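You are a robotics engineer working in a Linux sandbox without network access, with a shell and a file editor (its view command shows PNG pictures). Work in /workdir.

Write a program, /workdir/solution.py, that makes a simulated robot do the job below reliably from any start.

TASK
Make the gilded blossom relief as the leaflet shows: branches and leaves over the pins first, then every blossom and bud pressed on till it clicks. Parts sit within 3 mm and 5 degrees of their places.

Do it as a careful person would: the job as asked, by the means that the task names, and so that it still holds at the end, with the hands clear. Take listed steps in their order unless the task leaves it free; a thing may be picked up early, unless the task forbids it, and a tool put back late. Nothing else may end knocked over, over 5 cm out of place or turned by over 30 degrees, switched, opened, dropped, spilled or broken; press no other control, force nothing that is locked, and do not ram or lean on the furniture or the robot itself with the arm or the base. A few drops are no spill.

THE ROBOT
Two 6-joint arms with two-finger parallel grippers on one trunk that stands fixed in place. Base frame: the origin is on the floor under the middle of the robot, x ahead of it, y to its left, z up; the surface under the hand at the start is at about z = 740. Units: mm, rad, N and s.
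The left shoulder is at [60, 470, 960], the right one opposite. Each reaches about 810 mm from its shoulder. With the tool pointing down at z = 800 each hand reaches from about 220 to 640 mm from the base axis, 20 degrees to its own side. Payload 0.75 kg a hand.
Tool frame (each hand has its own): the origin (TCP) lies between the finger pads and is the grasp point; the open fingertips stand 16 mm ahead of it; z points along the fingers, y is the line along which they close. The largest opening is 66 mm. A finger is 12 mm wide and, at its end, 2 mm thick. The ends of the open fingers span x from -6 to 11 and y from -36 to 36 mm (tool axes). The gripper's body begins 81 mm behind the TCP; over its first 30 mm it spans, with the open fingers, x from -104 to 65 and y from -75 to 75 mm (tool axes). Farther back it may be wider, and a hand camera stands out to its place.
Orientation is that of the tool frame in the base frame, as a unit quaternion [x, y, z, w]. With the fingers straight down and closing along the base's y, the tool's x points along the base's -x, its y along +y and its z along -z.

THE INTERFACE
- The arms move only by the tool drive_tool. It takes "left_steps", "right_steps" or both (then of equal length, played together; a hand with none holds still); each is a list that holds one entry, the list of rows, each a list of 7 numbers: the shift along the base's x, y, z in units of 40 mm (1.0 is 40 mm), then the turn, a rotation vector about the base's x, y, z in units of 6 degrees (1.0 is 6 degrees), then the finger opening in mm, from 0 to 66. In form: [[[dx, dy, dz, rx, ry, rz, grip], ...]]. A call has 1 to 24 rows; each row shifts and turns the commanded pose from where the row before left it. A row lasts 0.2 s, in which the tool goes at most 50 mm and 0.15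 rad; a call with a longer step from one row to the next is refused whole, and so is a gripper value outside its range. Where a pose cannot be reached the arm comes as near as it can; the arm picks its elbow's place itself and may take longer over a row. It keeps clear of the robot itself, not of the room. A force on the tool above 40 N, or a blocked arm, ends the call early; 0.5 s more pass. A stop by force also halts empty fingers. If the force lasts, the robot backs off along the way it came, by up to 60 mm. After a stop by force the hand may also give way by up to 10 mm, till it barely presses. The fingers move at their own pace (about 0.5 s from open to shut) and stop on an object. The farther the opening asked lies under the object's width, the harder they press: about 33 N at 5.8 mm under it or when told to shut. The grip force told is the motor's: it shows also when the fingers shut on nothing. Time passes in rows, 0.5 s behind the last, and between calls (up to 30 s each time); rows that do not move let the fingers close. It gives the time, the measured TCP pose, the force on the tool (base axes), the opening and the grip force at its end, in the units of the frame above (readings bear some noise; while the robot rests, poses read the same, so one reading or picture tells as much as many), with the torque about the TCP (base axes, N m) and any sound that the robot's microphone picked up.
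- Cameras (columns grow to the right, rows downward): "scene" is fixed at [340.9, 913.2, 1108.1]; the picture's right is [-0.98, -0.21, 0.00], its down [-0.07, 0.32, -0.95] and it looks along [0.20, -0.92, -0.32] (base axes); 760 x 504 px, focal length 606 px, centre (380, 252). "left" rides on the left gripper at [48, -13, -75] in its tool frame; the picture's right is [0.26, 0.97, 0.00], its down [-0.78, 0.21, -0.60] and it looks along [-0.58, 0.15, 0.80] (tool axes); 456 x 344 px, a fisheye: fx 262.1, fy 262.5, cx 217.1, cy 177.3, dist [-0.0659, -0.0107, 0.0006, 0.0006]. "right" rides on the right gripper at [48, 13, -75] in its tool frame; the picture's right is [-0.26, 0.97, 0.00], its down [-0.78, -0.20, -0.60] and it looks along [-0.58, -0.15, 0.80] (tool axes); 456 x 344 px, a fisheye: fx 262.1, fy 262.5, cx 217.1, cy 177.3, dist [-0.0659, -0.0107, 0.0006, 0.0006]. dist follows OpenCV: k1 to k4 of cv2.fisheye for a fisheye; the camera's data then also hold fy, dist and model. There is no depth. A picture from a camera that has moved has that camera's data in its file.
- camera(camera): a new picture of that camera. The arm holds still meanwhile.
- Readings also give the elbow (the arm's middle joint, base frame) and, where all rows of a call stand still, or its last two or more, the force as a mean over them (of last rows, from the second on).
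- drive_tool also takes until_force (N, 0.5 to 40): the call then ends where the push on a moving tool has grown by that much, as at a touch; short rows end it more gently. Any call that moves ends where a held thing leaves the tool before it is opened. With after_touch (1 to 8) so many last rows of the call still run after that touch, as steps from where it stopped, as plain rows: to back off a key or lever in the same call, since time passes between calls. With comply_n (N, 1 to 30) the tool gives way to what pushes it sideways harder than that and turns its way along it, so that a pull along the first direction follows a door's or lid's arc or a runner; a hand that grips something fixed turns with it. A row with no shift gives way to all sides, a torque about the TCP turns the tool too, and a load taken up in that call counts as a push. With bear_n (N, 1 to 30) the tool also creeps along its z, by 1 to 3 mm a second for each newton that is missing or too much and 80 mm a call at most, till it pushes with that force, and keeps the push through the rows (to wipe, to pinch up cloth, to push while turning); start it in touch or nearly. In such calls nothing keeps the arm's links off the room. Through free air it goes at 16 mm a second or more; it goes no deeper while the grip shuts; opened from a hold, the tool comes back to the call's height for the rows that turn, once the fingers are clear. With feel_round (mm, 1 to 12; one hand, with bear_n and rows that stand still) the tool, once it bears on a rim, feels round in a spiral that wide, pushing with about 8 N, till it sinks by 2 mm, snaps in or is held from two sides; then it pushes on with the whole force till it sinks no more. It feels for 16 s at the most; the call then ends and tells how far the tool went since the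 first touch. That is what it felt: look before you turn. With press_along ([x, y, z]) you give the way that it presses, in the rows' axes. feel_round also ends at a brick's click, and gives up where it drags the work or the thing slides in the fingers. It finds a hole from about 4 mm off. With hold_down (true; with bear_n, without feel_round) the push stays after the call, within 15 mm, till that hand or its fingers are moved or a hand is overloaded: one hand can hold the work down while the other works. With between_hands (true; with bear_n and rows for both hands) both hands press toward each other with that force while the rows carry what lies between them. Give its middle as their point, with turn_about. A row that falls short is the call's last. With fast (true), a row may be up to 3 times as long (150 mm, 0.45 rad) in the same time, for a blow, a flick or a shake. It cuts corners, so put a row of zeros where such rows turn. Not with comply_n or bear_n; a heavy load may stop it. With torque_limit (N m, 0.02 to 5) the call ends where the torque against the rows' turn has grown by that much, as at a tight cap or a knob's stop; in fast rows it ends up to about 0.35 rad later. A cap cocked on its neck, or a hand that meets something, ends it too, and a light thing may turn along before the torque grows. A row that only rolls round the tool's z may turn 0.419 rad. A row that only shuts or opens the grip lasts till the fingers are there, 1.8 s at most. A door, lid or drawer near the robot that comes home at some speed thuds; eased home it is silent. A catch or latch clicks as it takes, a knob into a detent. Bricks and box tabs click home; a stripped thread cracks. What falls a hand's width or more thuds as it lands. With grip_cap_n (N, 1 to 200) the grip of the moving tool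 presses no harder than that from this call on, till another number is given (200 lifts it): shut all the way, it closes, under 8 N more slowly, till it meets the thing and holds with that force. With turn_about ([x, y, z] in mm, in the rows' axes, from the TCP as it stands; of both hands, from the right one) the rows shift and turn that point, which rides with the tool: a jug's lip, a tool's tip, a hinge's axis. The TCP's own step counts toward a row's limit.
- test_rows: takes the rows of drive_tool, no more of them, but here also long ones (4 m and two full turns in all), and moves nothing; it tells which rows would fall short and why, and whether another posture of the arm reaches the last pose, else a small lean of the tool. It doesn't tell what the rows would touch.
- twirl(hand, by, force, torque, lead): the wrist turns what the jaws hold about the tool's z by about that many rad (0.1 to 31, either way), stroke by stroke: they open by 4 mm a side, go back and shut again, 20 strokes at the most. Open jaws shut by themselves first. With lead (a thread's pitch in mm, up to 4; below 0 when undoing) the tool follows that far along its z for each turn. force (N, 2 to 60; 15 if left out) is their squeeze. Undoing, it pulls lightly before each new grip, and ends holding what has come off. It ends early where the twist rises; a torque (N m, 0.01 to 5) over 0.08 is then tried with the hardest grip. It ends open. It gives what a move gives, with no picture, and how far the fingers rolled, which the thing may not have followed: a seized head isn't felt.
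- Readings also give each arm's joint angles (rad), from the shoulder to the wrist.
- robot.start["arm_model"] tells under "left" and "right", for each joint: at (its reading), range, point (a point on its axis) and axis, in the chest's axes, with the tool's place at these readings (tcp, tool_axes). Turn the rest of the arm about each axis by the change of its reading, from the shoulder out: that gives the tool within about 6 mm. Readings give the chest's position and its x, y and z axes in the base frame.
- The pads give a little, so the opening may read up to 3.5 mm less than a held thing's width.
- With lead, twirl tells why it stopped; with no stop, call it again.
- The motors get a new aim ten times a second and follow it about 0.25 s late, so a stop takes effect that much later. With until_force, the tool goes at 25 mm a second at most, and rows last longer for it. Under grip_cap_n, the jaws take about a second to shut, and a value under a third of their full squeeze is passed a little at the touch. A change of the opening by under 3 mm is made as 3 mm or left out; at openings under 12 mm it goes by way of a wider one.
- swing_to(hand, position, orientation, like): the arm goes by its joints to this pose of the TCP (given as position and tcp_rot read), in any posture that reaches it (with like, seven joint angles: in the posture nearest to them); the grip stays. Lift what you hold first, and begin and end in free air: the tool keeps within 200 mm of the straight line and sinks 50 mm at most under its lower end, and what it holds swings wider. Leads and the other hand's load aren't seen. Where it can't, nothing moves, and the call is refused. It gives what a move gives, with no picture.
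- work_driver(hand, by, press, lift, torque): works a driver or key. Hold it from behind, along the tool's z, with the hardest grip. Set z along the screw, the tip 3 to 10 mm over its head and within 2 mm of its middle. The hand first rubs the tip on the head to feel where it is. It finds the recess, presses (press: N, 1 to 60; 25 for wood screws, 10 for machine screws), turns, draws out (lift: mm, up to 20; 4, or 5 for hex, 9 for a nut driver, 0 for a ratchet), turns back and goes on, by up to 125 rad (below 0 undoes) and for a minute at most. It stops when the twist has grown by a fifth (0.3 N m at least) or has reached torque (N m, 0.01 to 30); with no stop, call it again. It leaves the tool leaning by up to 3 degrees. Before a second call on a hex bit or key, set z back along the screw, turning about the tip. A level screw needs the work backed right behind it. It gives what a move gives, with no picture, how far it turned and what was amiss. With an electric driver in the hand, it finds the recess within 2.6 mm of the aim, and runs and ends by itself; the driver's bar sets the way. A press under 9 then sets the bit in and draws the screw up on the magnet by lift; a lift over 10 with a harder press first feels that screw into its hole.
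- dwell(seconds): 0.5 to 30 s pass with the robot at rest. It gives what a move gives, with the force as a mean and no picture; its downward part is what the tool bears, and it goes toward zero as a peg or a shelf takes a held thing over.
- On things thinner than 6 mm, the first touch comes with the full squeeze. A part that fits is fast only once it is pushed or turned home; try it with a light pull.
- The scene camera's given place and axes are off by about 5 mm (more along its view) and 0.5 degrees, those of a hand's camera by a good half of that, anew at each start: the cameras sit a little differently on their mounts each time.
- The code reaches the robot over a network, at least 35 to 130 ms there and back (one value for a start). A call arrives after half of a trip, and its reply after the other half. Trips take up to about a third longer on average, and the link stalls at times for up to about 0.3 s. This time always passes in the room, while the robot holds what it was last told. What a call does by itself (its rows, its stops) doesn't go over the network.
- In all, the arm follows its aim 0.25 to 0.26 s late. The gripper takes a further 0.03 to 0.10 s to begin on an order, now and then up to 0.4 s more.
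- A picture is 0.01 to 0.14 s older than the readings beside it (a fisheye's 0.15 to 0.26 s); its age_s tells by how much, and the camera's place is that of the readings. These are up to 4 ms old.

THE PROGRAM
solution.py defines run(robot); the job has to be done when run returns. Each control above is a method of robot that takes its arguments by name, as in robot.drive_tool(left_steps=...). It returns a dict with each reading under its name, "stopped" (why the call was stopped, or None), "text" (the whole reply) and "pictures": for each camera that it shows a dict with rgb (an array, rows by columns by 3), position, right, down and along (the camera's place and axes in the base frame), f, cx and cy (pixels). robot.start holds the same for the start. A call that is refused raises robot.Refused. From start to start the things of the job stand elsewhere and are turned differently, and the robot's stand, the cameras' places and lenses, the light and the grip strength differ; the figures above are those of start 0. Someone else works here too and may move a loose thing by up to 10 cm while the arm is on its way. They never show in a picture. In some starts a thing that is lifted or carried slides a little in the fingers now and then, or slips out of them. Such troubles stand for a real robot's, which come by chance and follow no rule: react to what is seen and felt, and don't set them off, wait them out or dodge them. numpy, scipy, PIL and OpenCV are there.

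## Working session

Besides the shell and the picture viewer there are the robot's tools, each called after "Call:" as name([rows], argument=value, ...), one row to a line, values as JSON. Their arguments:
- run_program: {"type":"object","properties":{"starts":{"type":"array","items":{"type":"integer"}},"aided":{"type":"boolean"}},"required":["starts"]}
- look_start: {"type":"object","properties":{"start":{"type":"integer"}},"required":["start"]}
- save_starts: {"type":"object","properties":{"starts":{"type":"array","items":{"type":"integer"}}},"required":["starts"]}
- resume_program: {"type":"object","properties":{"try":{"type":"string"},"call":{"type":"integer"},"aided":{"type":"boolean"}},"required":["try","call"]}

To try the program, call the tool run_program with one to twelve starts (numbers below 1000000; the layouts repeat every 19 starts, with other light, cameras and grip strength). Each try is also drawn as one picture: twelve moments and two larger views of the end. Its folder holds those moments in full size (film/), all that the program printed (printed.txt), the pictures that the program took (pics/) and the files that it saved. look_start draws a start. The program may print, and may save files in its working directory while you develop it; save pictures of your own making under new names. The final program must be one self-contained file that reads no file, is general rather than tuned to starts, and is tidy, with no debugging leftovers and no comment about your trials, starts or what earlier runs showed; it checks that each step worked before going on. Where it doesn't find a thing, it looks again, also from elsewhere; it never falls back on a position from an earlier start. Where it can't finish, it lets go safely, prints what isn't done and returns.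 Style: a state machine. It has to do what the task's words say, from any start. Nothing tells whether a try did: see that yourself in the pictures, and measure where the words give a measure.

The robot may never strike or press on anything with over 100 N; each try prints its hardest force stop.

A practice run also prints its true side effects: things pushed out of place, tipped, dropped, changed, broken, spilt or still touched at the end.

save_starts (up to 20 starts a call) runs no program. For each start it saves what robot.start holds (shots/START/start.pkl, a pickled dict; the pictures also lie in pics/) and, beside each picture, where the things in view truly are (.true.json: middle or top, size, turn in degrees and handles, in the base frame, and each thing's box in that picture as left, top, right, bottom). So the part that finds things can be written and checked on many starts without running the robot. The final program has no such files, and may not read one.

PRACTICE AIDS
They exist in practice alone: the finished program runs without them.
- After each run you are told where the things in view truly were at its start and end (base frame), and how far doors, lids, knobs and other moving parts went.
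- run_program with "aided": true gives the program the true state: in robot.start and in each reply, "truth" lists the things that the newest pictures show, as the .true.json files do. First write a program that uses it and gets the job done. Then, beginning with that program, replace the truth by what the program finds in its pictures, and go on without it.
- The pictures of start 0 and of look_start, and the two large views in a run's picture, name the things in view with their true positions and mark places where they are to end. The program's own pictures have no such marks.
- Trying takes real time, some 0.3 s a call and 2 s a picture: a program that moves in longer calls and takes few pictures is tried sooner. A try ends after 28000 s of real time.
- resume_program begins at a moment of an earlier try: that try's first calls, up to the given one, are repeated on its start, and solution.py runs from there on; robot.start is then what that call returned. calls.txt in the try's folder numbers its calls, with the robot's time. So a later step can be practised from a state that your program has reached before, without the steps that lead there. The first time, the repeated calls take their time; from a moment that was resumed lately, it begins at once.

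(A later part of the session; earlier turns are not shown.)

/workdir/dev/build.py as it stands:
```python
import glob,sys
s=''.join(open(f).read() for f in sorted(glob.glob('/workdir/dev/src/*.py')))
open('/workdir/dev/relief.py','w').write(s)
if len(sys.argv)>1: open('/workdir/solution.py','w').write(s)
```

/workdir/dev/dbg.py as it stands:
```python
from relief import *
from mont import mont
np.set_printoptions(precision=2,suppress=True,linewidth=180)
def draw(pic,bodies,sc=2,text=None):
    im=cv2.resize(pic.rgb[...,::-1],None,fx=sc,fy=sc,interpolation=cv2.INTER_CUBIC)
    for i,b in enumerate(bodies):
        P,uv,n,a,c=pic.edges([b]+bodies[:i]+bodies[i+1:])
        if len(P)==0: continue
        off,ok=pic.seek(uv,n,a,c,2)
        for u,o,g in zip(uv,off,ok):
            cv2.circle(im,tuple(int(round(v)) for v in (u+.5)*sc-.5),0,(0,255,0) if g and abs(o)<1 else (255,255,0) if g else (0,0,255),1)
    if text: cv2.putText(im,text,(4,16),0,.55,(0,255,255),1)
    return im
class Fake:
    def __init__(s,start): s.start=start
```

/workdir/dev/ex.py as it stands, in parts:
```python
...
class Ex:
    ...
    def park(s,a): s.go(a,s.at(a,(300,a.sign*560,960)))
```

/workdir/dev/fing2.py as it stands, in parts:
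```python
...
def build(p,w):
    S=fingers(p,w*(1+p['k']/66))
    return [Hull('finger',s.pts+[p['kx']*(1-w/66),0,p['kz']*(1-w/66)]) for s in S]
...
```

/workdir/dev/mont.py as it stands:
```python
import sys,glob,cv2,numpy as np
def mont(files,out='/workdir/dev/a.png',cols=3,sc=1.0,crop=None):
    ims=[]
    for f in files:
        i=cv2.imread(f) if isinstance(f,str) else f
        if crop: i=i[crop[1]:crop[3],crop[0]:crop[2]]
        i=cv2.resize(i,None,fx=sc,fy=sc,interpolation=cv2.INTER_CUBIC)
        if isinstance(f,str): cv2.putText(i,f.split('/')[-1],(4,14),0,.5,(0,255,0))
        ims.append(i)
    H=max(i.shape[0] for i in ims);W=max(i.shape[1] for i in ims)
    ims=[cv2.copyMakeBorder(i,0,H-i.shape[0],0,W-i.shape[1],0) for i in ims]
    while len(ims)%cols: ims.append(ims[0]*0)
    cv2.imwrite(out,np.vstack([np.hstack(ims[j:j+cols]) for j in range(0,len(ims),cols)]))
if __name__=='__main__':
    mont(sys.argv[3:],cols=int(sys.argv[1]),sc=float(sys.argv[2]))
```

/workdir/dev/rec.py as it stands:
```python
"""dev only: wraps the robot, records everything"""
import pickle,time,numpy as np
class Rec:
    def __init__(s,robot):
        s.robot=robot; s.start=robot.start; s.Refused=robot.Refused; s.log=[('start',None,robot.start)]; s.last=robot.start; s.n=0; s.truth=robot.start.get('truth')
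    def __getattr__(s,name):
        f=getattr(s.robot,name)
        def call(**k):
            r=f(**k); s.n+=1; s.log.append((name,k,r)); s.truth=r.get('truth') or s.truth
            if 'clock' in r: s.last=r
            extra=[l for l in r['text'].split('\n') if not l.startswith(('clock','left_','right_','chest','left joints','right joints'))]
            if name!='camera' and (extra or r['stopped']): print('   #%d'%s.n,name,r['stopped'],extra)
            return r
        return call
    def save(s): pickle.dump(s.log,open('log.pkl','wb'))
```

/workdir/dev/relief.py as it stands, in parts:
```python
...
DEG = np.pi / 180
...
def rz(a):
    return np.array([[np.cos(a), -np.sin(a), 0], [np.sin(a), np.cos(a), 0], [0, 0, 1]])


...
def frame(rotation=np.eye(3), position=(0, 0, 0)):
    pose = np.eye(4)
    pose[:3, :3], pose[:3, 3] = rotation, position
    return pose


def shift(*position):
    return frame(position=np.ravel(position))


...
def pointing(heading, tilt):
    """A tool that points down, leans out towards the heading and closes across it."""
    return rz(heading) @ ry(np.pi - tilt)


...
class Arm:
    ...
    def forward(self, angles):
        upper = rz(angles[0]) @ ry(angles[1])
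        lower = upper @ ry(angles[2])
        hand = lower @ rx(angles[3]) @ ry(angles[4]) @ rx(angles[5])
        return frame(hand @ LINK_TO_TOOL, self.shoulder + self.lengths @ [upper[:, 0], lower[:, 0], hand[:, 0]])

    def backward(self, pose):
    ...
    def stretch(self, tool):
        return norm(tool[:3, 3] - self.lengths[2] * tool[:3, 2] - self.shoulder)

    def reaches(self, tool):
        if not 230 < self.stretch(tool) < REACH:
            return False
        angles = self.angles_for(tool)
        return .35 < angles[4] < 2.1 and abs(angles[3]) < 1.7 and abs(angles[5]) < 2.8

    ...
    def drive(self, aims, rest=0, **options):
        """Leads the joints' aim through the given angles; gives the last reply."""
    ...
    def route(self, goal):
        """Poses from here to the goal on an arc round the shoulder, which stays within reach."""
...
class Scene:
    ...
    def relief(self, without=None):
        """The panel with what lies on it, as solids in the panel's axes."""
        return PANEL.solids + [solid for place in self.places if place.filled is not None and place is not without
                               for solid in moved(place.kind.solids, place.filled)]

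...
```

Call:
run_program(starts=[0], aided=true)

```text
start 0: the program ran to its end; ended at 148 s after 134 calls; force stops 3, the hardest at 53 N; side effects: none; picture: runs/008_start0/film.png
truly, at the start (base frame, mm): gilded panel middle [536.0, -75.0, 758.0], turned -91.0 degrees; thick branch middle [387.0, 198.0, 744.0], turned -126.0 degrees; long branch middle [606.0, 191.0, 744.0], turned -132.0 degrees; forked branch middle [356.0, 370.0, 744.0], turned -98.0 degrees; bent branch middle [528.0, 211.0, 744.0], turned -83.0 degrees; leaf rosette middle [620.0, 125.0, 744.0], turned -111.0 degrees; leaf rosette middle [696.0, 197.0, 744.0], turned -66.0 degrees; leaf rosette middle [710.0, 306.0, 744.0], turned 0.0 degrees; white blossom middle [366.0, -298.0, 747.0], turned -85.0 degrees; white blossom middle [505.0, -373.0, 747.0], turned -57.0 degrees; white blossom middle [579.0, -425.0, 747.0], turned -44.0 degrees; white blossom middle [502.0, -548.0, 747.0], turned -11.0 degrees; white blossom middle [736.0, -284.0, 747.0], turned 12.0 degrees; pink blossom middle [442.0, -322.0, 747.0], turned 53.0 degrees; pink blossom middle [395.0, -411.0, 747.0], turned 94.0 degrees; pink blossom middle [614.0, -294.0, 747.0], turned 122.0 degrees
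truly, at the end (base frame, mm): gilded panel middle [536.0, -75.0, 758.0], turned -91.0 degrees; thick branch middle [387.0, 198.0, 744.0], turned -126.0 degrees; long branch middle [606.0, 191.0, 744.0], turned -132.0 degrees; forked branch middle [356.0, 370.0, 744.0], turned -98.0 degrees; bent branch middle [528.0, 211.0, 744.0], turned -83.0 degrees; leaf rosette middle [620.0, 125.0, 744.0], turned -111.0 degrees; leaf rosette middle [696.0, 197.0, 744.0], turned -66.0 degrees; leaf rosette middle [710.0, 306.0, 744.0], turned 0.0 degrees; white blossom middle [487.0, -93.0, 775.0], turned -68.0 degrees; white blossom middle [505.0, -373.0, 747.0], turned -57.0 degrees; white blossom middle [579.0, -425.0, 747.0], turned -44.0 degrees; white blossom middle [502.0, -548.0, 747.0], turned -11.0 degrees; white blossom middle [736.0, -284.0, 747.0], turned 12.0 degrees; pink blossom middle [442.0, -322.0, 747.0], turned 53.0 degrees; pink blossom middle [484.0, -164.0, 776.0], turned 124.0 degrees; pink blossom middle [614.0, -294.0, 747.0], turned 122.0 degrees
5.81   3.1 ] 14.4
   #122 drive_tool None ['stops so far: 2, the hardest at 53 N']
  push 122 [-1.51  2.23 24.12] [ 0.86 -0.23] F [-10.2  -6.6  21.5] lag [ -0.39  34.31   1.22  -2.62 -18.19   3.44] 13.7
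   #123 drive_tool None ['stops so far: 2, the hardest at 53 N']
  push 123 [-2.04  3.21 20.78] [ 1.18 -0.49] F [-12.6  -8.9  22. ] lag [ -0.77  40.51  -1.77  -1.07 -15.58   2.66] 13.7
   #124 drive_tool None ['stops so far: 2, the hardest at 53 N']
  push 124 [-2.71  4.44 17.85] [ 1.48 -0.56] F [-14.4 -10.   24.2] lag [ -0.15  44.54   0.95  -2.1  -17.95   3.69] 13.3
   #125 drive_tool None ['stops so far: 2, the hardest at 53 N']
  push 125 [-2.72  4.53 17.65] [ 1.48 -0.56] F [-17.1 -11.6  31.2] lag [ -0.06  55.07   0.11  -2.15 -27.67   1.41] 13.3
   #126 drive_tool stopped in row 3 (right hand): the force on the tool passed its limit at 43 N (the readings are from after the stop); the commanded pose is now the measured one ['stops so far: 3, the hardest at 53 N', 'stopped in row 3 (right hand): the force on the tool passed its limit at 43 N (the readings are from after the stop); the commanded pose is now the measured one']
  push 126 [-2.82  4.33 18.05] [ 1.48 -0.56] F [5.2 3.6 4.7] lag [-1.67 -2.89 -5.53  4.27  3.44 -4.11] 13.3
   #127 drive_tool None ['stops so far: 3, the hardest at 53 N']
  push 127 [-2.93  4.46 18.04] [ 1.58 -0.64] F [3.7 2.3 9.5] lag [-1.89  8.11 -6.62  4.77 -4.54 -4.4 ] 13.3
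 held 0.58 29 d [-4.46  8.64 -0.  ] [-2.55 -1.44  4.66] sd [1.95 3.31 0.06 0.42 0.33 1.39]
 panel 0.74 184 local [ 0.01 -0.   -0.01] [ 0.01  0.09 -0.45] [536.1  -76.7  739.24 -91.63] [-0.52  0.37 -0.21  0.74  0.44  4.27]
  seen [-0.45  2.44 22.87]
   #129 drive_tool None ['stops so far: 3, the hardest at 53 N']
   #130 drive_tool None ['stops so far: 3, the hardest at 53 N']
  grip 130 26.3 0.0
   #131 drive_tool None ['stops so far: 3, the hardest at 53 N']
  go 131 miss [1.63 1.4  7.6 ] [ 0.16  0.64 -0.  ] F [-11.6  -7.9   0.7] w 26.3
   #132 drive_tool None ['stops so far: 3, the hardest at 53 N']
  grip 132 65.9 0.1
 panel 0.79 230 local [-0.03 -0.02 -0.02] [ 0.04 -0.2  -0.12] [536.07 -76.74 739.2  -91.64] [-0.52  0.36 -0.18  0.74  0.43  4.27]
result 0.9259259259259259 [  1.93  -3.14 116.36  -0.01   0.18  29.04]
   #134 drive_tool None ['stops so far: 3, the hardest at 53 N']
  go 134 miss [-2.9  -1.2   0.27] [-0.04  0.04 -0.06] F [-1.7 -0.4 -3.5] w 65.9
[[  1.67   2.01]
 [-45.83  13.49]
 [ 47.62   4.28]
 [  0.2    2.  ]
 [-22.43   2.  ]
 [  8.06   2.  ]]
```

```bash
cd /workdir && cat runs/008_start0/printed.txt | cut -c1-190 
```

```text
  go 1 miss [ 2.38 -0.02 -7.05] [ 1.33 -0.09 -0.25] F [4.9 1.9 1. ] w 65.9
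  go 2 miss [1.49 0.35 8.88] [ 0.41  0.54 -0.36] F [-7.  -4.5 -2.3] w 65.9
 panel 0.9 275 local [-0.15 -0.02  0.07] [ 0.08 -1.37 -0.08] [542.11 -73.8  738.97 -92.21] [ 0.11  0.27 -0.18  0.54  0.23  5.18]
  go 4 miss [-0.08  0.49 -0.21] [-1.    0.11  0.58] F [-1.5 -1.1  1.5] w 65.9
 panel 0.95 397 local [-0.06 -0.02  0.01] [-0.09 -0.44 -0.39] [538.62 -75.19 738.96 -92.39] [-0.25  0.28  0.09  0.92 -0.3   4.9 ]
  go 6 miss [ 0.07 -1.2  -0.54] [ 0.12 -0.93 -0.01] F [-6.2 -5.9  0.5] w 65.9
 panel 0.95 391 local [-0.06  0.05 -0.07] [ 0.   -0.29  0.28] [537.64 -74.11 739.15 -91.71] [-0.48  0.43 -0.62  0.85  0.64  4.22]
  go 8 miss [-1.17  1.66  0.61] [-0.5   0.14  0.48] F [ 8.8  5.  -2.9] w 65.9
 panel 0.98 295 local [ 0.    0.01 -0.03] [0.1  0.22 0.  ] [537.54 -74.35 739.24 -91.63] [-0.47  0.43 -0.53  0.82  0.58  4.15]
  go 10 miss [-3.41  0.93 -7.08] [ 0.34 -1.42  0.01] F [ 5.6  2.7 -1. ] w 65.9
 panel 0.78 62 local [ 0.07 -0.   -0.02] [0.1  0.62 0.25] [537.53 -74.64 738.98 -91.55] [-0.5   0.42 -0.5   0.81  0.59  4.05]
['bu', 'bu', 'wh', 'bu', 'wh', 'pi', 'pi', 'wh', 'pi', 'pi', 'pi']
  go 12 miss [2.05 0.42 6.96] [0.12 0.92 0.05] F [-7.4 -2.  -1.6] w 65.9
 panel 0.87 151 local [-0.02 -0.19  0.04] [ 1.57 -0.24 -1.14] [536.9  -75.95 738.87 -91.67] [-0.57  0.26 -0.24  0.86  0.5   4.12]
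['bu', 'bu', 'bu', 'wh', 'wh', 'pi', 'wh', 'pi', 'pi', 'wh', 'pi', 'pi']
  go 14 miss [-0.01  1.19  1.5 ] [0.03 0.19 0.09] F [-2.3 -1.  -0.7] w 65.9
 panel 0.85 80 local [-0.01 -0.23 -0.01] [ 2.02  0.1  -1.68] [535.98 -77.63 738.76 -91.82] [-0.65  0.02  0.14  0.91  0.41  4.19]
['wh', 'bu', 'wh', 'pi', 'bu', 'pi', 'wh']
white blossom [ 367.06 -299.18  738.85] 59.3912612380974
bud [ 449.84 -418.74  738.69] -0.010735662291774467
pink blossom [ 441.53 -324.77  738.97] 52.61694736776426
pink blossom [ 487.81 -265.92  738.86] 44.72738151657479
white blossom [ 735.4  -287.86  738.52] 11.79612439243746
pink blossom [ 395.33 -412.97  738.88] 21.865871987713355
white blossom [ 577.14 -428.61  738.49] 28.134366048957794
bud [ 589.54 -344.21  738.57] 0.043805984293099204
white blossom [ 500.17 -551.71  738.58] 60.331714525886085
pink blossom [ 644.81 -403.19  738.58] 50.6170696670796
bud [ 532.26 -496.6   738.6 ] 0.009526309808518997
pink blossom [ 612.86 -299.25  738.63] 49.64630352497442
white blossom [ 504.06 -376.64  738.71] 15.46585893290751
  go 16 miss [-1.27 -4.68 -4.42] [-0.4  -0.76 -0.5 ] F [ 6.4  0.8 -2.3] w 65.9
refit 0.9078014184397163 [-3.02  0.08  0.76]
  go 18 miss [0.25 2.44 1.92] [ 0.25 -0.07  0.22] F [0.7 1.1 1.1] w 42.2
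  go 19 miss [ 0.88 -0.72  0.44] [-0.23  0.61 -0.03] F [-0.7 -0.3 -5.7] w 42.2
  go 20 miss [-0.7  -0.06 -1.59] [ 0.16 -0.19 -0.  ] F [2.2 0.2 2.7] w 42.2
  go 21 miss [-0.48  0.45  0.48] [-0.18 -0.08 -0.12] F [-0.5  0.   2.5] w 42.2
  grip 22 27.4 33.1
  go 23 miss [-0.89  0.33  1.59] [-0.08 -0.07 -0.1 ] F [-0.5 -0.6 -3.4] w 27.4
 held 0.77 121 d [-0.06 -0.77  0.06] [ 0.   -0.41 -0.39] sd [0.58 0.84 0.27 0.37 0.21 0.46]
  go 25 miss [ 1.25 -0.35  3.65] [0.55 0.4  0.2 ] F [-7.6 -6.2  0.9] w 27.4
  go 26 miss [-1.23  3.2   3.22] [-0.07  0.45  0.34] F [ 5.6  3.5 -2.4] w 27.4
 held 0.86 132 d [ 0.49 -0.11  0.18] [0.09 0.04 0.03] sd [0.57 0.77 0.26 0.36 0.22 0.47]
 panel 0.97 264 local [-0.02  0.14  0.03] [-0.75 -0.29  0.73] [535.88 -77.52 739.29 -91.78] [-0.61  0.05  0.13  0.88  0.38  4.21]
  go 28 miss [-0.6   1.23  0.24] [-0.4   0.23  0.28] F [ 9.8  5.8 -2.5] w 27.4
  go 29 miss [0.91 1.13 0.56] [ 0.    0.1  -0.22] F [ 9.3  6.8 -3. ] w 27.4
  go 30 miss [ 0.03  0.14 -1.3 ] [ 0.2  -0.19  0.03] F [-5.9 -4.  -0.1] w 27.4
  go 31 miss [-0.07  0.14 -1.1 ] [ 0.2  -0.19  0.03] F [-6.4 -5.2  1.6] w 27.4
 held 0.84 132 d [-0.71  0.22 -0.11] [-0.11 -0.14  0.1 ] sd [0.59 0.79 0.26 0.36 0.22 0.48]
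 panel 0.94 210 local [-0.03  0.12  0.02] [-0.82 -0.59  0.6 ] [535.68 -77.12 740.01 -91.71] [-0.56  0.08  0.05  0.86  0.42  4.2 ]
  go 33 miss [ 0.35 -1.38 -1.05] [-0.14 -0.15  0.02] F [-2.8 -2.4  1.3] w 27.4
  go 34 miss [ 0.07  0.26 -0.16] [-0.06 -0.01 -0.23] F [-2.7 -2.1  1.3] w 27.4
  down35 35 miss [0.32 0.18 0.51] [-0.12  0.21 -0.01] F [0.2 0.1 2.2] w 27.4
  down31 36 miss [0.22 0.29 0.46] [ 0.01 -0.23  0.04] F [3.5 2.3 8.5] w 27.4
  down27 37 miss [-0.28 -0.1  -3.54] [ 0.01 -0.23  0.04] F [-8.9 -6.6 10.1] w 27.4
   #38 drive_tool None ['heard: snap']
  push 38 [ 0.08  0.26 29.55] [ 0.14 -0.07] F [-10.3  -8.6  17.3] lag [  0.65  18.19  -2.48   0.01 -12.19  -0.93] 27.4
 held 0.87 134 d [ 0.79 -0.44  0.23] [ 0.17  0.11 -0.25] sd [0.58 0.77 0.25 0.35 0.21 0.46]
 panel 0.96 206 local [ 0.01  0.13 -0.01] [-0.77 -0.07  0.41] [535.58 -77.05 739.92 -91.72] [-0.55  0.09  0.05  0.85  0.41  4.22]
  seen [-0.01 -0.32 29.5 ]
  push 40 [ 0.02  0.24 29.36] [ 0.11 -0.08] F [-11.8  -8.8  24.3] lag [  0.61  28.19  -0.26  -0.04 -24.42  -0.86] 27.4
  push 41 [-0.19  0.48 29.15] [ 0.21 -0.2 ] F [-15.9 -12.5  31.7] lag [  0.31  39.1   -0.17   0.53 -33.5   -1.32] 27.4
  push 42 [-1.38  2.29 25.8 ] [ 0.7  -0.58] F [-17.8 -12.3  31.7] lag [  0.4   43.25   1.62   0.87 -31.2   -0.63] 27.4
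  push 43 [-2.76  4.13 18.83] [ 1.28 -1.09] F [-11.1  -8.1  27.3] lag [ -0.03  42.09   0.37   1.86 -18.62  -1.45] 25.2
   #44 drive_tool stopped in row 3 (right hand): the force on the tool passed its limit at 40 N (the readings are from after the stop); the commanded pose is now the measured one ['stops so 
  push 44 [-2.56  3.89 19.15] [ 1.19 -0.97] F [-3.2 -2.8  2.1] lag [ -5.3   -4.67  10.03   8.97  -3.55 -10.92] 25.2
   #45 drive_tool None ['stops so far: 1, the hardest at 40 N']
  push 45 [-2.56  3.89 19.05] [ 1.19 -0.97] F [-9.6 -6.3  5.6] lag [ -5.3    5.91  11.21   8.97 -15.3  -10.91] 25.2
   #46 drive_tool None ['stops so far: 1, the hardest at 40 N']
  push 46 [-2.67  4.13 18.93] [ 1.28 -1.09] F [-9.  -7.  14.2] lag [ -5.44  17.26  10.82   9.61 -24.35 -11.35] 25.2
 held 0.76 131 d [ 0.39 -0.65  0.02] [-3.39  0.99  9.56] sd [0.58 0.76 0.25 0.33 0.2  0.42]
 panel 0.97 187 local [0.03 0.1  0.02] [-0.76  0.02  0.25] [535.47 -77.07 739.6  -91.72] [-0.55  0.11  0.06  0.84  0.39  4.22]
  seen [-0.36  0.38 28.58]
   #48 drive_tool None ['stops so far: 1, the hardest at 40 N']
   #49 drive_tool None ['stops so far: 1, the hardest at 40 N']
  grip 49 40.0 0.0
   #50 drive_tool None ['stops so far: 1, the hardest at 40 N']
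  go 50 miss [-1.72 -1.84  0.96] [0.29 0.1  0.04] F [-7.4 -6.1  0.2] w 40.0
   #51 drive_tool None ['stops so far: 1, the hardest at 40 N']
  grip 51 65.9 0.0
 panel 0.89 364 local [0.03 0.05 0.05] [-0.17  0.21  0.38] [535.61 -76.97 739.65 -91.73] [-0.55  0.14  0.02  0.83  0.4   4.24]
result 0.9234972677595629 [ -0.13   0.64 143.12  -0.14  -0.42  29.62]
   #53 drive_tool None ['stops so far: 1, the hardest at 40 N']
  go 53 miss [0.22 0.42 6.92] [ 0.08  0.37 -0.01] F [ 0.  -0.1 -4.1] w 65.9
   #54 drive_tool None ['stops so far: 1, the hardest at 40 N']
  go 54 miss [-1.23 -0.76 -9.63] [-0.29 -0.77  0.25] F [ 6.3  3.1 -3.5] w 65.9
refit 0.9612903225806452 [-3.2  -0.42  0.87]
   #56 drive_tool None ['stops so far: 1, the hardest at 40 N']
  go 56 miss [1.65 0.62 0.75] [-0.04  0.16 -0.15] F [1.1 0.1 2.5] w 47.0
   #57 drive_tool None ['stops so far: 1, the hardest at 40 N']
  go 57 miss [ 0.29 -0.05  0.07] [ 0.14 -0.02 -0.15] F [-3.8 -2.  -1.5] w 47.0
   #58 drive_tool None ['stops so far: 1, the hardest at 40 N']
  go 58 miss [-1.48 -1.31 -0.17] [ 0.18 -0.73 -0.08] F [-1.5  0.5  1.2] w 47.0
   #59 drive_tool None ['stops so far: 1, the hardest at 40 N']
  go 59 miss [1.41 0.52 0.35] [0.03 0.06 0.03] F [-2.9 -1.8  1. ] w 47.0
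   #60 drive_tool None ['stops so far: 1, the hardest at 40 N']
  go 60 miss [ 0.13 -0.25 -0.75] [0.1  0.21 0.02] F [-4.7 -2.   1. ] w 47.0
   #61 drive_tool None ['stops so far: 1, the hardest at 40 N']
  grip 61 32.2 33.5
   #62 drive_tool None ['stops so far: 1, the hardest at 40 N']
  go 62 miss [-0.2  -0.01 -1.04] [-0.13  0.14 -0.33] F [ 0.2  0.6 -4.3] w 32.2
 held 0.54 98 d [-0.23 -4.01 -0.11] [ 2.58 -0.82 -1.11] sd [1.1  1.26 0.39 0.45 0.34 0.48]
   #64 drive_tool None ['stops so far: 1, the hardest at 40 N']
  go 64 miss [ 0.13 -0.47 11.56] [0.69 0.23 0.23] F [-9.9 -9.3  0.7] w 32.2
   #65 drive_tool None ['stops so far: 1, the hardest at 40 N']
  go 65 miss [0.55 3.87 9.5 ] [-0.1   1.32  0.32] F [ 1.7  1.2 -4.5] w 32.2
 held 0.95 169 d [0.18 3.94 0.65] [-1.25  0.62  1.14] sd [0.44 0.56 0.18 0.24 0.16 0.37]
 panel 0.85 299 local [-0.    0.11  0.06] [-0.37  0.07  0.81] [535.88 -76.81 739.47 -91.72] [-0.53  0.22 -0.06  0.8   0.39  4.28]
   #67 drive_tool None ['stops so far: 1, the hardest at 40 N']
  go 67 miss [-0.6   1.32 -7.47] [ 0.28 -0.87  0.38] F [10.7  8.8 -2.4] w 32.2
   #68 drive_tool None ['stops so far: 1, the hardest at 40 N']
  go 68 miss [ 0.72 -0.92 -4.02] [-0.32 -0.44 -0.09] F [-8.8 -7.3  0.1] w 32.2
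   #69 drive_tool None ['stops so far: 1, the hardest at 40 N']
  go 69 miss [ 0.52 -0.04  0.33] [-0.22  0.06 -0.09] F [-6.9 -6.2  1.1] w 32.2
 held 0.92 170 d [ 0.22 -1.4   0.21] [ 0.61 -0.15 -0.68] sd [0.47 0.61 0.21 0.27 0.18 0.37]
 panel 0.83 279 local [-0.02  0.08  0.04] [-0.28 -0.05  0.66] [535.97 -76.82 739.38 -91.7 ] [-0.52  0.26 -0.07  0.78  0.38  4.28]
   #71 drive_tool None ['stops so far: 1, the hardest at 40 N']
  go 71 miss [-0.4   0.27 -0.57] [ 0.17 -0.22  0.27] F [-7.7 -8.5  0.8] w 32.2
   #72 drive_tool None ['stops so far: 1, the hardest at 40 N']
  go 72 miss [ 0.7  -0.82  0.67] [-0.19  0.27 -0.36] F [-5.8 -5.2  0.7] w 32.2
   #73 drive_tool None ['stops so far: 1, the hardest at 40 N']
  go 73 miss [ 0.42 -0.94  0.17] [-0.2   0.27 -0.  ] F [ 6.5  5.8 -1.7] w 32.2
   #74 drive_tool None ['stops so far: 1, the hardest at 40 N']
  go 74 miss [0.27 0.52 3.79] [ 0.09  0.11 -0.09] F [10.4 10.4 -2.6] w 32.2
   #75 drive_tool None ['stops so far: 1, the hardest at 40 N']
  down35 75 miss [-0.4  -0.11  1.13] [ 0.07 -0.25 -0.09] F [ 4.3  4.1 -1.2] w 32.2
   #76 drive_tool None ['stops so far: 1, the hardest at 40 N']
  down31 76 miss [-1.22 -1.12 -4.65] [ 0.1  -0.36  0.27] F [ 0.  -1.3  1.8] w 32.2
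   #77 drive_tool None ['stops so far: 1, the hardest at 40 N']
  down27 77 miss [-1.88 -1.85 -7.53] [-0.06 -0.64 -0.2 ] F [ 4.6  3.5 13. ] w 32.2
   #78 drive_tool None ['stops so far: 1, the hardest at 40 N']
  push 78 [-2.98  3.31 34.3 ] [ 1.23 -0.81] F [ 2.   1.2 18.1] lag [-1.43 22.05  6.13  3.29 -4.99  1.67] 32.2
 held 0.93 165 d [-0.63  0.75 -0.19] [-0.07 -0.25 -0.22] sd [0.48 0.62 0.2  0.27 0.17 0.39]
 panel 0.83 272 local [-0.02  0.08  0.12] [-0.46 -0.06  0.3 ] [536.   -76.81 739.37 -91.7 ] [-0.51  0.28 -0.09  0.76  0.38  4.31]
  seen [-2.64  3.36 34.36]
   #80 drive_tool None ['stops so far: 1, the hardest at 40 N']
  push 80 [-4.31  4.5  34.12] [ 1.83 -1.12] F [-2.4 -2.3 20.2] lag [-1.47 32.44  6.12  2.62 -6.45  1.8 ] 32.2
   #81 drive_tool None ['stops so far: 1, the hardest at 40 N']
  push 81 [-6.15  7.25 31.96] [ 2.75 -1.55] F [-1.  -1.  19.3] lag [-0.17 37.71  9.15  1.62 -1.38  0.78] 32.2
   #82 drive_tool None ['stops so far: 1, the hardest at 40 N']
  push 82 [-9.   10.33 23.09] [ 3.98 -2.13] F [ 6.5  5.2 12.4] lag [ 0.29 33.05  8.31  0.32 22.    2.1 ] 31.8
   #83 drive_tool None ['stops so far: 1, the hardest at 40 N']
  push 83 [-9.1  10.53 21.48] [ 3.98 -2.13] F [-0.1 -0.6 18.3] lag [ 0.39 40.16  9.57  0.31 13.63  2.24] 31.8
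   #84 drive_tool None ['stops so far: 1, the hardest at 40 N']
  push 84 [-9.2  10.63 21.28] [ 3.98 -2.13] F [-5.2 -4.6 23.4] lag [ 0.38 50.11 10.07  0.29  3.18  2.29] 31.8
   #85 drive_tool None ['stops so far: 1, the hardest at 40 N']
  push 85 [-8.83 11.16 20.68] [ 4.06 -2.25] F [-8.6 -9.4 28.5] lag [ 1.19 61.64  5.94  1.15 -2.4  -1.6 ] 31.8
   #86 drive_tool stopped in row 3 (right hand): the force on the tool passed its limit at 53 N (the readings are from after the stop); the commanded pose is now the measured one ['stops so 
  push 86 [-8.8  12.24 15.66] [ 4.13 -2.59] F [0.3 0.3 2.5] lag [ 0.79 -1.28 -6.09 -4.76  1.13  0.97] 30.0
 held 0.12 21 d [10.6   3.84 -1.13] [-1.7   0.77  0.28] sd [1.33 1.63 0.85 0.84 0.35 1.22]
 panel 0.8 282 local [-0.03  0.04  0.11] [-0.5  -0.19  0.42] [536.05 -76.82 739.24 -91.7 ] [-0.51  0.33 -0.11  0.76  0.36  4.32]
  seen [-7.67 10.69 15.93]
   #88 drive_tool None ['stops so far: 2, the hardest at 53 N']
   #89 drive_tool None ['stops so far: 2, the hardest at 53 N']
  grip 89 45.1 0.1
   #90 drive_tool None ['stops so far: 2, the hardest at 53 N']
  go 90 miss [1.17 1.11 3.82] [-0.04  0.48  0.03] F [-11.1  -9.4   0.2] w 45.1
   #91 drive_tool None ['stops so far: 2, the hardest at 53 N']
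  grip 91 65.9 0.0
 panel 0.87 366 local [-0.03  0.05  0.04] [-0.21 -0.06  0.32] [536.09 -76.8  739.22 -91.69] [-0.5   0.35 -0.13  0.75  0.36  4.33]
result 0.10476190476190476 [ -4.48   0.27 156.2    2.16   0.1   26.43]
   #93 drive_tool None ['stops so far: 2, the hardest at 53 N']
  go 93 miss [-0.48 -0.84  4.77] [-0.05  0.61  0.04] F [ 3.5  2.3 -3.4] w 65.9
   #94 drive_tool None ['stops so far: 2, the hardest at 53 N']
  go 94 miss [  3.11  -1.96 -14.88] [-0.11 -1.96 -0.29] F [ 7.   0.8 -2.9] w 65.9
refit 0.9156626506024096 [-0.58 -0.29 -0.8 ]
   #96 drive_tool None ['stops so far: 2, the hardest at 53 N']
  go 96 miss [2.72 0.18 1.3 ] [-0.02  0.33 -0.02] F [-5.4 -0.5  1.8] w 28.1
   #97 drive_tool None ['stops so far: 2, the hardest at 53 N']
  go 97 miss [0.74 0.14 0.23] [-0.24 -0.02 -0.13] F [-2.4 -0.2 -2. ] w 28.1
   #98 drive_tool None ['stops so far: 2, the hardest at 53 N']
  go 98 miss [-1.67  1.02 -1.49] [ 0.26 -0.46  0.45] F [-4.  -0.9  1.9] w 28.1
   #99 drive_tool None ['stops so far: 2, the hardest at 53 N']
  go 99 miss [ 0.87 -0.19  1.24] [ 0.12  0.22 -0.  ] F [-3.5 -0.8  2.4] w 28.1
   #100 drive_tool None ['stops so far: 2, the hardest at 53 N']
  go 100 miss [ 0.23 -0.6   0.25] [ 0.01  0.1  -0.24] F [ 4.7  0.7 -3.8] w 28.1
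   #101 drive_tool None ['stops so far: 2, the hardest at 53 N']
  grip 101 14.4 32.7
   #102 drive_tool None ['stops so far: 2, the hardest at 53 N']
  go 102 miss [-0.59  0.12  0.8 ] [-0.18 -0.25 -0.2 ] F [ 0.6  0.  -4.6] w 14.4
 held 0.81 39 d [0.38 0.01 0.  ] [0.51 0.1  0.55] sd [1.35 2.7  0.06 0.48 0.24 1.4 ]
   #104 drive_tool None ['stops so far: 2, the hardest at 53 N']
  go 104 miss [-1.46  1.57  8.89] [0.13 0.48 0.37] F [-12.   -8.5   0.8] w 14.4
   #105 drive_tool None ['stops so far: 2, the hardest at 53 N']
  go 105 miss [-0.37  2.4   5.67] [0.22 0.62 0.12] F [ 5.7  3.8 -3.6] w 14.4
 held 0.67 33 d [-0.3  -0.78 -0.  ] [-0.11 -0.02  0.29] sd [1.44 2.74 0.06 0.49 0.26 1.42]
 panel 0.94 253 local [ 0.05 -0.03  0.01] [ 0.05  0.29 -0.24] [536.15 -76.68 739.32 -91.66] [-0.51  0.37 -0.19  0.74  0.41  4.3 ]
   #107 drive_tool None ['stops so far: 2, the hardest at 53 N']
  go 107 miss [-0.1  -0.71 -2.32] [-0.2  -0.29  0.01] F [12.6  8.6 -2.7] w 14.4
   #108 drive_tool None ['stops so far: 2, the hardest at 53 N']
  go 108 miss [-0.18  0.18 -3.34] [ 0.07  0.02 -0.14] F [-10.4  -7.3   1.1] w 14.4
   #109 drive_tool None ['stops so far: 2, the hardest at 53 N']
  go 109 miss [0.5  0.35 1.08] [ 0.02 -0.23  0.02] F [-3.5 -3.2  1.3] w 14.4
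   #110 drive_tool None ['stops so far: 2, the hardest at 53 N']
  go 110 miss [1.79 0.89 1.03] [0.01 0.24 0.02] F [-9.1 -7.  -0.2] w 14.4
 held 0.54 26 d [ 0.25 -0.19  0.  ] [-0.19  0.03  0.36] sd [1.62 2.74 0.06 0.51 0.3  1.45]
 panel 0.82 206 local [-0.01 -0.04  0.04] [-0.06 -0.22 -0.23] [536.14 -76.67 739.3  -91.64] [-0.51  0.37 -0.19  0.74  0.42  4.29]
   #112 drive_tool None ['stops so far: 2, the hardest at 53 N']
  go 112 miss [ 0.08  0.68 -0.52] [0.02 0.13 0.04] F [-10.8  -6.6   0.9] w 14.4
   #113 drive_tool None ['stops so far: 2, the hardest at 53 N']
  go 113 miss [-0.22 -0.32 -1.32] [0.02 0.13 0.14] F [-5.9 -4.8  0.2] w 14.4
   #114 drive_tool None ['stops so far: 2, the hardest at 53 N']
  go 114 miss [-1.61 -0.91 -1.48] [ 0.1  -0.21 -0.22] F [ 1.4  2.3 -2.1] w 14.4
   #115 drive_tool None ['stops so far: 2, the hardest at 53 N']
  go 115 miss [-0.25 -0.35  1.4 ] [-0.03 -0.12  0.15] F [12.8  7.8 -1.2] w 14.4
   #116 drive_tool None ['stops so far: 2, the hardest at 53 N']
  down35 116 miss [-0.62 -0.73 -0.67] [ 0.03 -0.35 -0.21] F [2.9 2.7 0.8] w 14.4
   #117 drive_tool None ['stops so far: 2, the hardest at 53 N']
  down31 117 miss [-1.06 -1.05 -3.85] [ 0.09 -0.57 -0.09] F [1.  1.3 3.9] w 14.4
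   #118 drive_tool None ['heard: snap', 'stops so far: 2, the hardest at 53 N']
  down27 118 miss [-0.6  -0.29 -1.67] [ 0.14 -0.32 -0.09] F [-10.3  -7.    6.5] w 14.4
   #119 drive_tool None ['stops so far: 2, the hardest at 53 N']
  push 119 [-0.34  0.67 28.48] [ 0.26 -0.11] F [-10.9  -7.1  13.4] lag [ -0.9   21.03   0.85  -0.6  -13.3    2.13] 14.4
 held 0.63 31 d [-0.73 -0.63  0.  ] [-0.07 -0.06  0.54] sd [1.34 2.79 0.06 0.48 0.24 1.47]
 panel 0.81 186 local [ 0.03  0.01 -0.02] [-0.27  0.11 -0.71] [536.11 -76.68 739.25 -91.63] [-0.51  0.37 -0.2   0.74  0.44  4.27]
  seen [ 0.01  0.14 29.35]
   #121 drive_tool None ['stops so far: 2, the hardest at 53 N']
  push 121 [-0.45  1.11 27.65] [ 0.56 -0.17] F [-5.5 -3.3 19.4] lag [ -0.33  32.35  -3.57  -1.61 -15.81   3.1 ] 14.4
   #122 drive_tool None ['stops so far: 2, the hardest at 53 N']
  push 122 [-1.51  2.23 24.12] [ 0.86 -0.23] F [-10.2  -6.6  21.5] lag [ -0.39  34.31   1.22  -2.62 -18.19   3.44] 13.7
   #123 drive_tool None ['stops so far: 2, the hardest at 53 N']
  push 123 [-2.04  3.21 20.78] [ 1.18 -0.49] F [-12.6  -8.9  22. ] lag [ -0.77  40.51  -1.77  -1.07 -15.58   2.66] 13.7
   #124 drive_tool None ['stops so far: 2, the hardest at 53 N']
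  push 124 [-2.71  4.44 17.85] [ 1.48 -0.56] F [-14.4 -10.   24.2] lag [ -0.15  44.54   0.95  -2.1  -17.95   3.69] 13.3
   #125 drive_tool None ['stops so far: 2, the hardest at 53 N']
  push 125 [-2.72  4.53 17.65] [ 1.48 -0.56] F [-17.1 -11.6  31.2] lag [ -0.06  55.07   0.11  -2.15 -27.67   1.41] 13.3
   #126 drive_tool stopped in row 3 (right hand): the force on the tool passed its limit at 43 N (the readings are from after the stop); the commanded pose is now the measured one ['stops so
  push 126 [-2.82  4.33 18.05] [ 1.48 -0.56] F [5.2 3.6 4.7] lag [-1.67 -2.89 -5.53  4.27  3.44 -4.11] 13.3
   #127 drive_tool None ['stops so far: 3, the hardest at 53 N']
  push 127 [-2.93  4.46 18.04] [ 1.58 -0.64] F [3.7 2.3 9.5] lag [-1.89  8.11 -6.62  4.77 -4.54 -4.4 ] 13.3
 held 0.58 29 d [-4.46  8.64 -0.  ] [-2.55 -1.44  4.66] sd [1.95 3.31 0.06 0.42 0.33 1.39]
 panel 0.74 184 local [ 0.01 -0.   -0.01] [ 0.01  0.09 -0.45] [536.1  -76.7  739.24 -91.63] [-0.52  0.37 -0.21  0.74  0.44  4.27]
  seen [-0.45  2.44 22.87]
   #129 drive_tool None ['stops so far: 3, the hardest at 53 N']
   #130 drive_tool None ['stops so far: 3, the hardest at 53 N']
  grip 130 26.3 0.0
   #131 drive_tool None ['stops so far: 3, the hardest at 53 N']
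  go 131 miss [1.63 1.4  7.6 ] [ 0.16  0.64 -0.  ] F [-11.6  -7.9   0.7] w 26.3
   #132 drive_tool None ['stops so far: 3, the hardest at 53 N']
  grip 132 65.9 0.1
 panel 0.79 230 local [-0.03 -0.02 -0.02] [ 0.04 -0.2  -0.12] [536.07 -76.74 739.2  -91.64] [-0.52  0.36 -0.18  0.74  0.43  4.27]
result 0.9259259259259259 [  1.93  -3.14 116.36  -0.01   0.18  29.04]
   #134 drive_tool None ['stops so far: 3, the hardest at 53 N']
  go 134 miss [-2.9  -1.2   0.27] [-0.04  0.04 -0.06] F [-1.7 -0.4 -3.5] w 65.9
[[  1.67   2.01]
 [-45.83  13.49]
 [ 47.62   4.28]
 [  0.2    2.  ]
 [-22.43   2.  ]
 [  8.06   2.  ]]
```

```bash
cd /workdir
cd dev && sed -i "s/if not l.startswith(('clock',/if not l.startswith(('stops so far','stopped in','clock',/" rec.py && cat > ../solution.py <<'EOF'
import sys; sys.path.insert(0,'/workdir/dev')
from ex import *
def run(robot):
    x=Ex(robot); a=x.R; rng=np.random.default_rng(1); D=[]
    x.park(x.L)
    def mv(qs,rest,tag):
        q0=a.angles; a.drive(qs,rest); D.append((tag,q0,a.aim,a.angles,a.force,x.r.last['clock']))
    for i in range(14):
        while True:
            r=rng.uniform(300,700); b=rng.uniform(-10,65)*DEG; p=a.shoulder+[r*np.cos(b),r*np.sin(b),-110]
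            T=frame(pointing(b+rng.uniform(-.5,.5),rng.choice([0,0,15,30])*DEG),p)
            if a.reaches(T) and p[0]<640 and a.stretch(T)>(500 if i%2 else 300): break
        mv([a.backward(t) for t in a.route(T)],0,'big'); mv([],1,'rest')
        for dz in (-15,-15,-4,-4,30,10,-30):
            mv([a.backward(shift(0,0,dz)@a.forward(a.aim))],1,'z%d'%dz)
        for dr in (-15,-4,15):
            mv([a.backward(shift(*rz(b)[:,0]*dr)@a.forward(a.aim))],1,'r%d'%dr)
    pickle.dump(D,open('D.pkl','wb'))
import pickle
EOF
```

```text
(no output)
```

Call:
run_program(starts=[1,2,3], aided=true)

```text
start 1: the program ran to its end; ended at 199 s after 169 calls; force stops 0; side effects: none; picture: runs/009_start1/film.png
truly, at the start (base frame, mm): gilded panel middle [514.0, 31.0, 758.0], turned -76.0 degrees; thick branch middle [413.0, 307.0, 744.0], turned -114.0 degrees; long branch middle [594.0, 317.0, 744.0], turned -124.0 degrees; forked branch middle [472.0, 494.0, 744.0], turned -48.0 degrees; bent branch middle [517.0, 322.0, 744.0], turned -93.0 degrees; leaf rosette middle [701.0, 186.0, 744.0], turned -89.0 degrees; leaf rosette middle [639.0, 240.0, 744.0], turned -98.0 degrees; leaf rosette middle [715.0, 268.0, 744.0], turned -63.0 degrees; white blossom middle [396.0, -201.0, 747.0], turned -76.0 degrees; white blossom middle [519.0, -263.0, 747.0], turned -46.0 degrees; white blossom middle [456.0, -198.0, 747.0], turned -67.0 degrees; white blossom middle [326.0, -405.0, 747.0], turned 39.0 degrees; white blossom middle [682.0, -204.0, 747.0], turned 34.0 degrees; pink blossom middle [460.0, -307.0, 747.0], turned 60.0 degrees; pink blossom middle [530.0, -355.0, 747.0], turned 98.0 degrees; pink blossom middle [575.0, -174.0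, 747.0], turned 114.0 degrees
truly, at the end (base frame, mm): gilded panel middle [514.0, 31.0, 758.0], turned -76.0 degrees; thick branch middle [413.0, 307.0, 744.0], turned -114.0 degrees; long branch middle [594.0, 317.0, 744.0], turned -124.0 degrees; forked branch middle [472.0, 494.0, 744.0], turned -48.0 degrees; bent branch middle [517.0, 322.0, 744.0], turned -93.0 degrees; leaf rosette middle [701.0, 186.0, 744.0], turned -89.0 degrees; leaf rosette middle [639.0, 240.0, 744.0], turned -98.0 degrees; leaf rosette middle [715.0, 268.0, 744.0], turned -63.0 degrees; white blossom middle [396.0, -201.0, 747.0], turned -76.0 degrees; white blossom middle [519.0, -263.0, 747.0], turned -46.0 degrees; white blossom middle [456.0, -198.0, 747.0], turned -67.0 degrees; white blossom middle [326.0, -405.0, 747.0], turned 39.0 degrees; white blossom middle [682.0, -204.0, 747.0], turned 34.0 degrees; pink blossom middle [460.0, -307.0, 747.0], turned 60.0 degrees; pink blossom middle [530.0, -355.0, 747.0], turned 98.0 degrees; pink blossom middle [575.0, -174.0, 747.0], turned 114.0 degrees
  go 1 miss [ 1.73  2.67 -7.02] [ 0.92 -0.26 -0.08] F [4.3 0.8 1. ] w 65.9

start 2: the program ran to its end; ended at 210 s after 169 calls; force stops 0; side effects: none; picture: runs/009_start2/film.png
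truly, at the start (base frame, mm): gilded panel middle [550.0, 16.0, 758.0], turned -92.0 degrees; thick branch middle [382.0, 278.0, 744.0], turned -149.0 degrees; long branch middle [622.0, 291.0, 744.0], turned -122.0 degrees; forked branch middle [441.0, 474.0, 744.0], turned -101.0 degrees; bent branch middle [510.0, 308.0, 744.0], turned -85.0 degrees; leaf rosette middle [696.0, 214.0, 744.0], turned -89.0 degrees; leaf rosette middle [686.0, 289.0, 744.0], turned -63.0 degrees; leaf rosette middle [680.0, 388.0, 744.0], turned -32.0 degrees; white blossom middle [355.0, -162.0, 747.0], turned -67.0 degrees; white blossom middle [447.0, -190.0, 747.0], turned -29.0 degrees; white blossom middle [502.0, -255.0, 747.0], turned -4.0 degrees; white blossom middle [428.0, -422.0, 747.0], turned -25.0 degrees; white blossom middle [642.0, -221.0, 747.0], turned 20.0 degrees; pink blossom middle [440.0, -249.0, 747.0], turned 65.0 degrees; pink blossom middle [564.0, -309.0, 747.0], turned 107.0 degrees; pink blossom middle [576.0, -219.0, 747.0], turned 109.0 degrees
truly, at the end (base frame, mm): gilded panel middle [623.0, -34.0, 758.0], turned -90.0 degrees; thick branch middle [382.0, 278.0, 744.0], turned -149.0 degrees; long branch middle [622.0, 291.0, 744.0], turned -122.0 degrees; forked branch middle [441.0, 474.0, 744.0], turned -101.0 degrees; bent branch middle [510.0, 308.0, 744.0], turned -85.0 degrees; leaf rosette middle [696.0, 214.0, 744.0], turned -89.0 degrees; leaf rosette middle [686.0, 289.0, 744.0], turned -63.0 degrees; leaf rosette middle [680.0, 388.0, 744.0], turned -32.0 degrees; white blossom middle [355.0, -162.0, 747.0], turned -67.0 degrees; white blossom middle [447.0, -190.0, 747.0], turned -29.0 degrees; white blossom middle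 [502.0, -255.0, 747.0], turned -4.0 degrees; white blossom middle [428.0, -422.0, 747.0], turned -25.0 degrees; white blossom middle [642.0, -221.0, 747.0], turned 20.0 degrees; pink blossom middle [440.0, -249.0, 747.0], turned 65.0 degrees; pink blossom middle [564.0, -309.0, 747.0], turned 107.0 degrees; pink blossom middle [576.0, -219.0, 747.0], turned 109.0 degrees
  go 1 miss [ 1.84  0.26 -5.85] [ 0.84 -0.27  0.1 ] F [4.7 1.6 1.5] w 66.0

start 3: the program ran to its end; ended at 214 s after 169 calls; force stops 0; side effects: none; picture: runs/009_start3/film.png
truly, at the start (base frame, mm): gilded panel middle [549.0, 2.0, 758.0], turned -90.0 degrees; thick branch middle [470.0, 272.0, 744.0], turned -101.0 degrees; long branch middle [631.0, 319.0, 744.0], turned -113.0 degrees; forked branch middle [503.0, 479.0, 744.0], turned -71.0 degrees; bent branch middle [404.0, 299.0, 744.0], turned -102.0 degrees; leaf rosette middle [634.0, 207.0, 744.0], turned -76.0 degrees; leaf rosette middle [729.0, 231.0, 744.0], turned -71.0 degrees; leaf rosette middle [674.0, 308.0, 744.0], turned -75.0 degrees; white blossom middle [341.0, -80.0, 747.0], turned -120.0 degrees; white blossom middle [532.0, -265.0, 747.0], turned -63.0 degrees; white blossom middle [687.0, -340.0, 747.0], turned -60.0 degrees; white blossom middle [396.0, -397.0, 747.0], turned -32.0 degrees; white blossom middle [644.0, -228.0, 747.0], turned 36.0 degrees; pink blossom middle [372.0, -168.0, 747.0], turned 45.0 degrees; pink blossom middle [580.0, -326.0, 747.0], turned 83.0 degrees; pink blossom middle [582.0, -206.0, 747.0], turned 122.0 degrees
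truly, at the end (base frame, mm): gilded panel middle [549.0, 2.0, 758.0], turned -90.0 degrees; thick branch middle [470.0, 272.0, 744.0], turned -101.0 degrees; long branch middle [631.0, 319.0, 744.0], turned -113.0 degrees; forked branch middle [503.0, 479.0, 744.0], turned -71.0 degrees; bent branch middle [404.0, 299.0, 744.0], turned -102.0 degrees; leaf rosette middle [634.0, 207.0, 744.0], turned -76.0 degrees; leaf rosette middle [729.0, 231.0, 744.0], turned -71.0 degrees; leaf rosette middle [674.0, 308.0, 744.0], turned -75.0 degrees; white blossom middle [341.0, -80.0, 747.0], turned -120.0 degrees; white blossom middle [532.0, -265.0, 747.0], turned -63.0 degrees; white blossom middle [687.0, -340.0, 747.0], turned -60.0 degrees; white blossom middle [396.0, -397.0, 747.0], turned -32.0 degrees; white blossom middle [644.0, -228.0, 747.0], turned 36.0 degrees; pink blossom middle [372.0, -168.0, 747.0], turned 45.0 degrees; pink blossom middle [580.0, -326.0, 747.0], turned 83.0 degrees; pink blossom middle [582.0, -206.0, 747.0], turned 122.0 degrees
  go 1 miss [ 1.83 -0.27 -6.13] [0.9  0.08 0.05] F [5.2 2.8 1. ] w 66.1
```

```bash
cd /workdir/dev && cat > t3.py <<'EOF'
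import pickle,numpy as np,matplotlib; matplotlib.use('Agg'); import matplotlib.pyplot as plt
fig,ax=plt.subplots(3,5,figsize=(20,11))
for i,s in enumerate((1,2,3)):
    D=pickle.load(open(f'../runs/009_start{s}/D.pkl','rb'))
    tag=np.array([d[0] for d in D]); q0,aim,q=[np.array([d[k] for d in D]) for k in (1,2,3)]
    lag=(aim-q)*1000; mv=(q-q0)*1000; r=305.8*np.cos(q[:,1])+300*np.cos(q[:,1]+q[:,2])
    for k,(j,xx) in enumerate(((0,np.arange(len(D))),(1,r),(2,r),(4,r),(5,np.arange(len(D))))):
        c=np.where(mv[:,j]>2,'r',np.where(mv[:,j]<-2,'b','k')); big=tag=='big'
        ax[i,k].scatter(xx[~big],lag[~big,j],c=c[~big],s=10); ax[i,k].scatter(xx[big],lag[big,j],c=c[big],marker='x',s=60); ax[i,k].set_title(f'start {s} joint {j}'); ax[i,k].grid()
plt.tight_layout(); plt.savefig('a.png',dpi=80)
EOF
python3 t3.py
```

```text
Traceback (most recent call last):
  File "/workdir/dev/t3.py", line 1, in <module>
    import pickle,numpy as np,matplotlib; matplotlib.use('Agg'); import matplotlib.pyplot as plt
    ^^^^^^^^^^^^^^^^^^^^^^^^^^^^^^^^^^^^
ModuleNotFoundError: No module named 'matplotlib'
```

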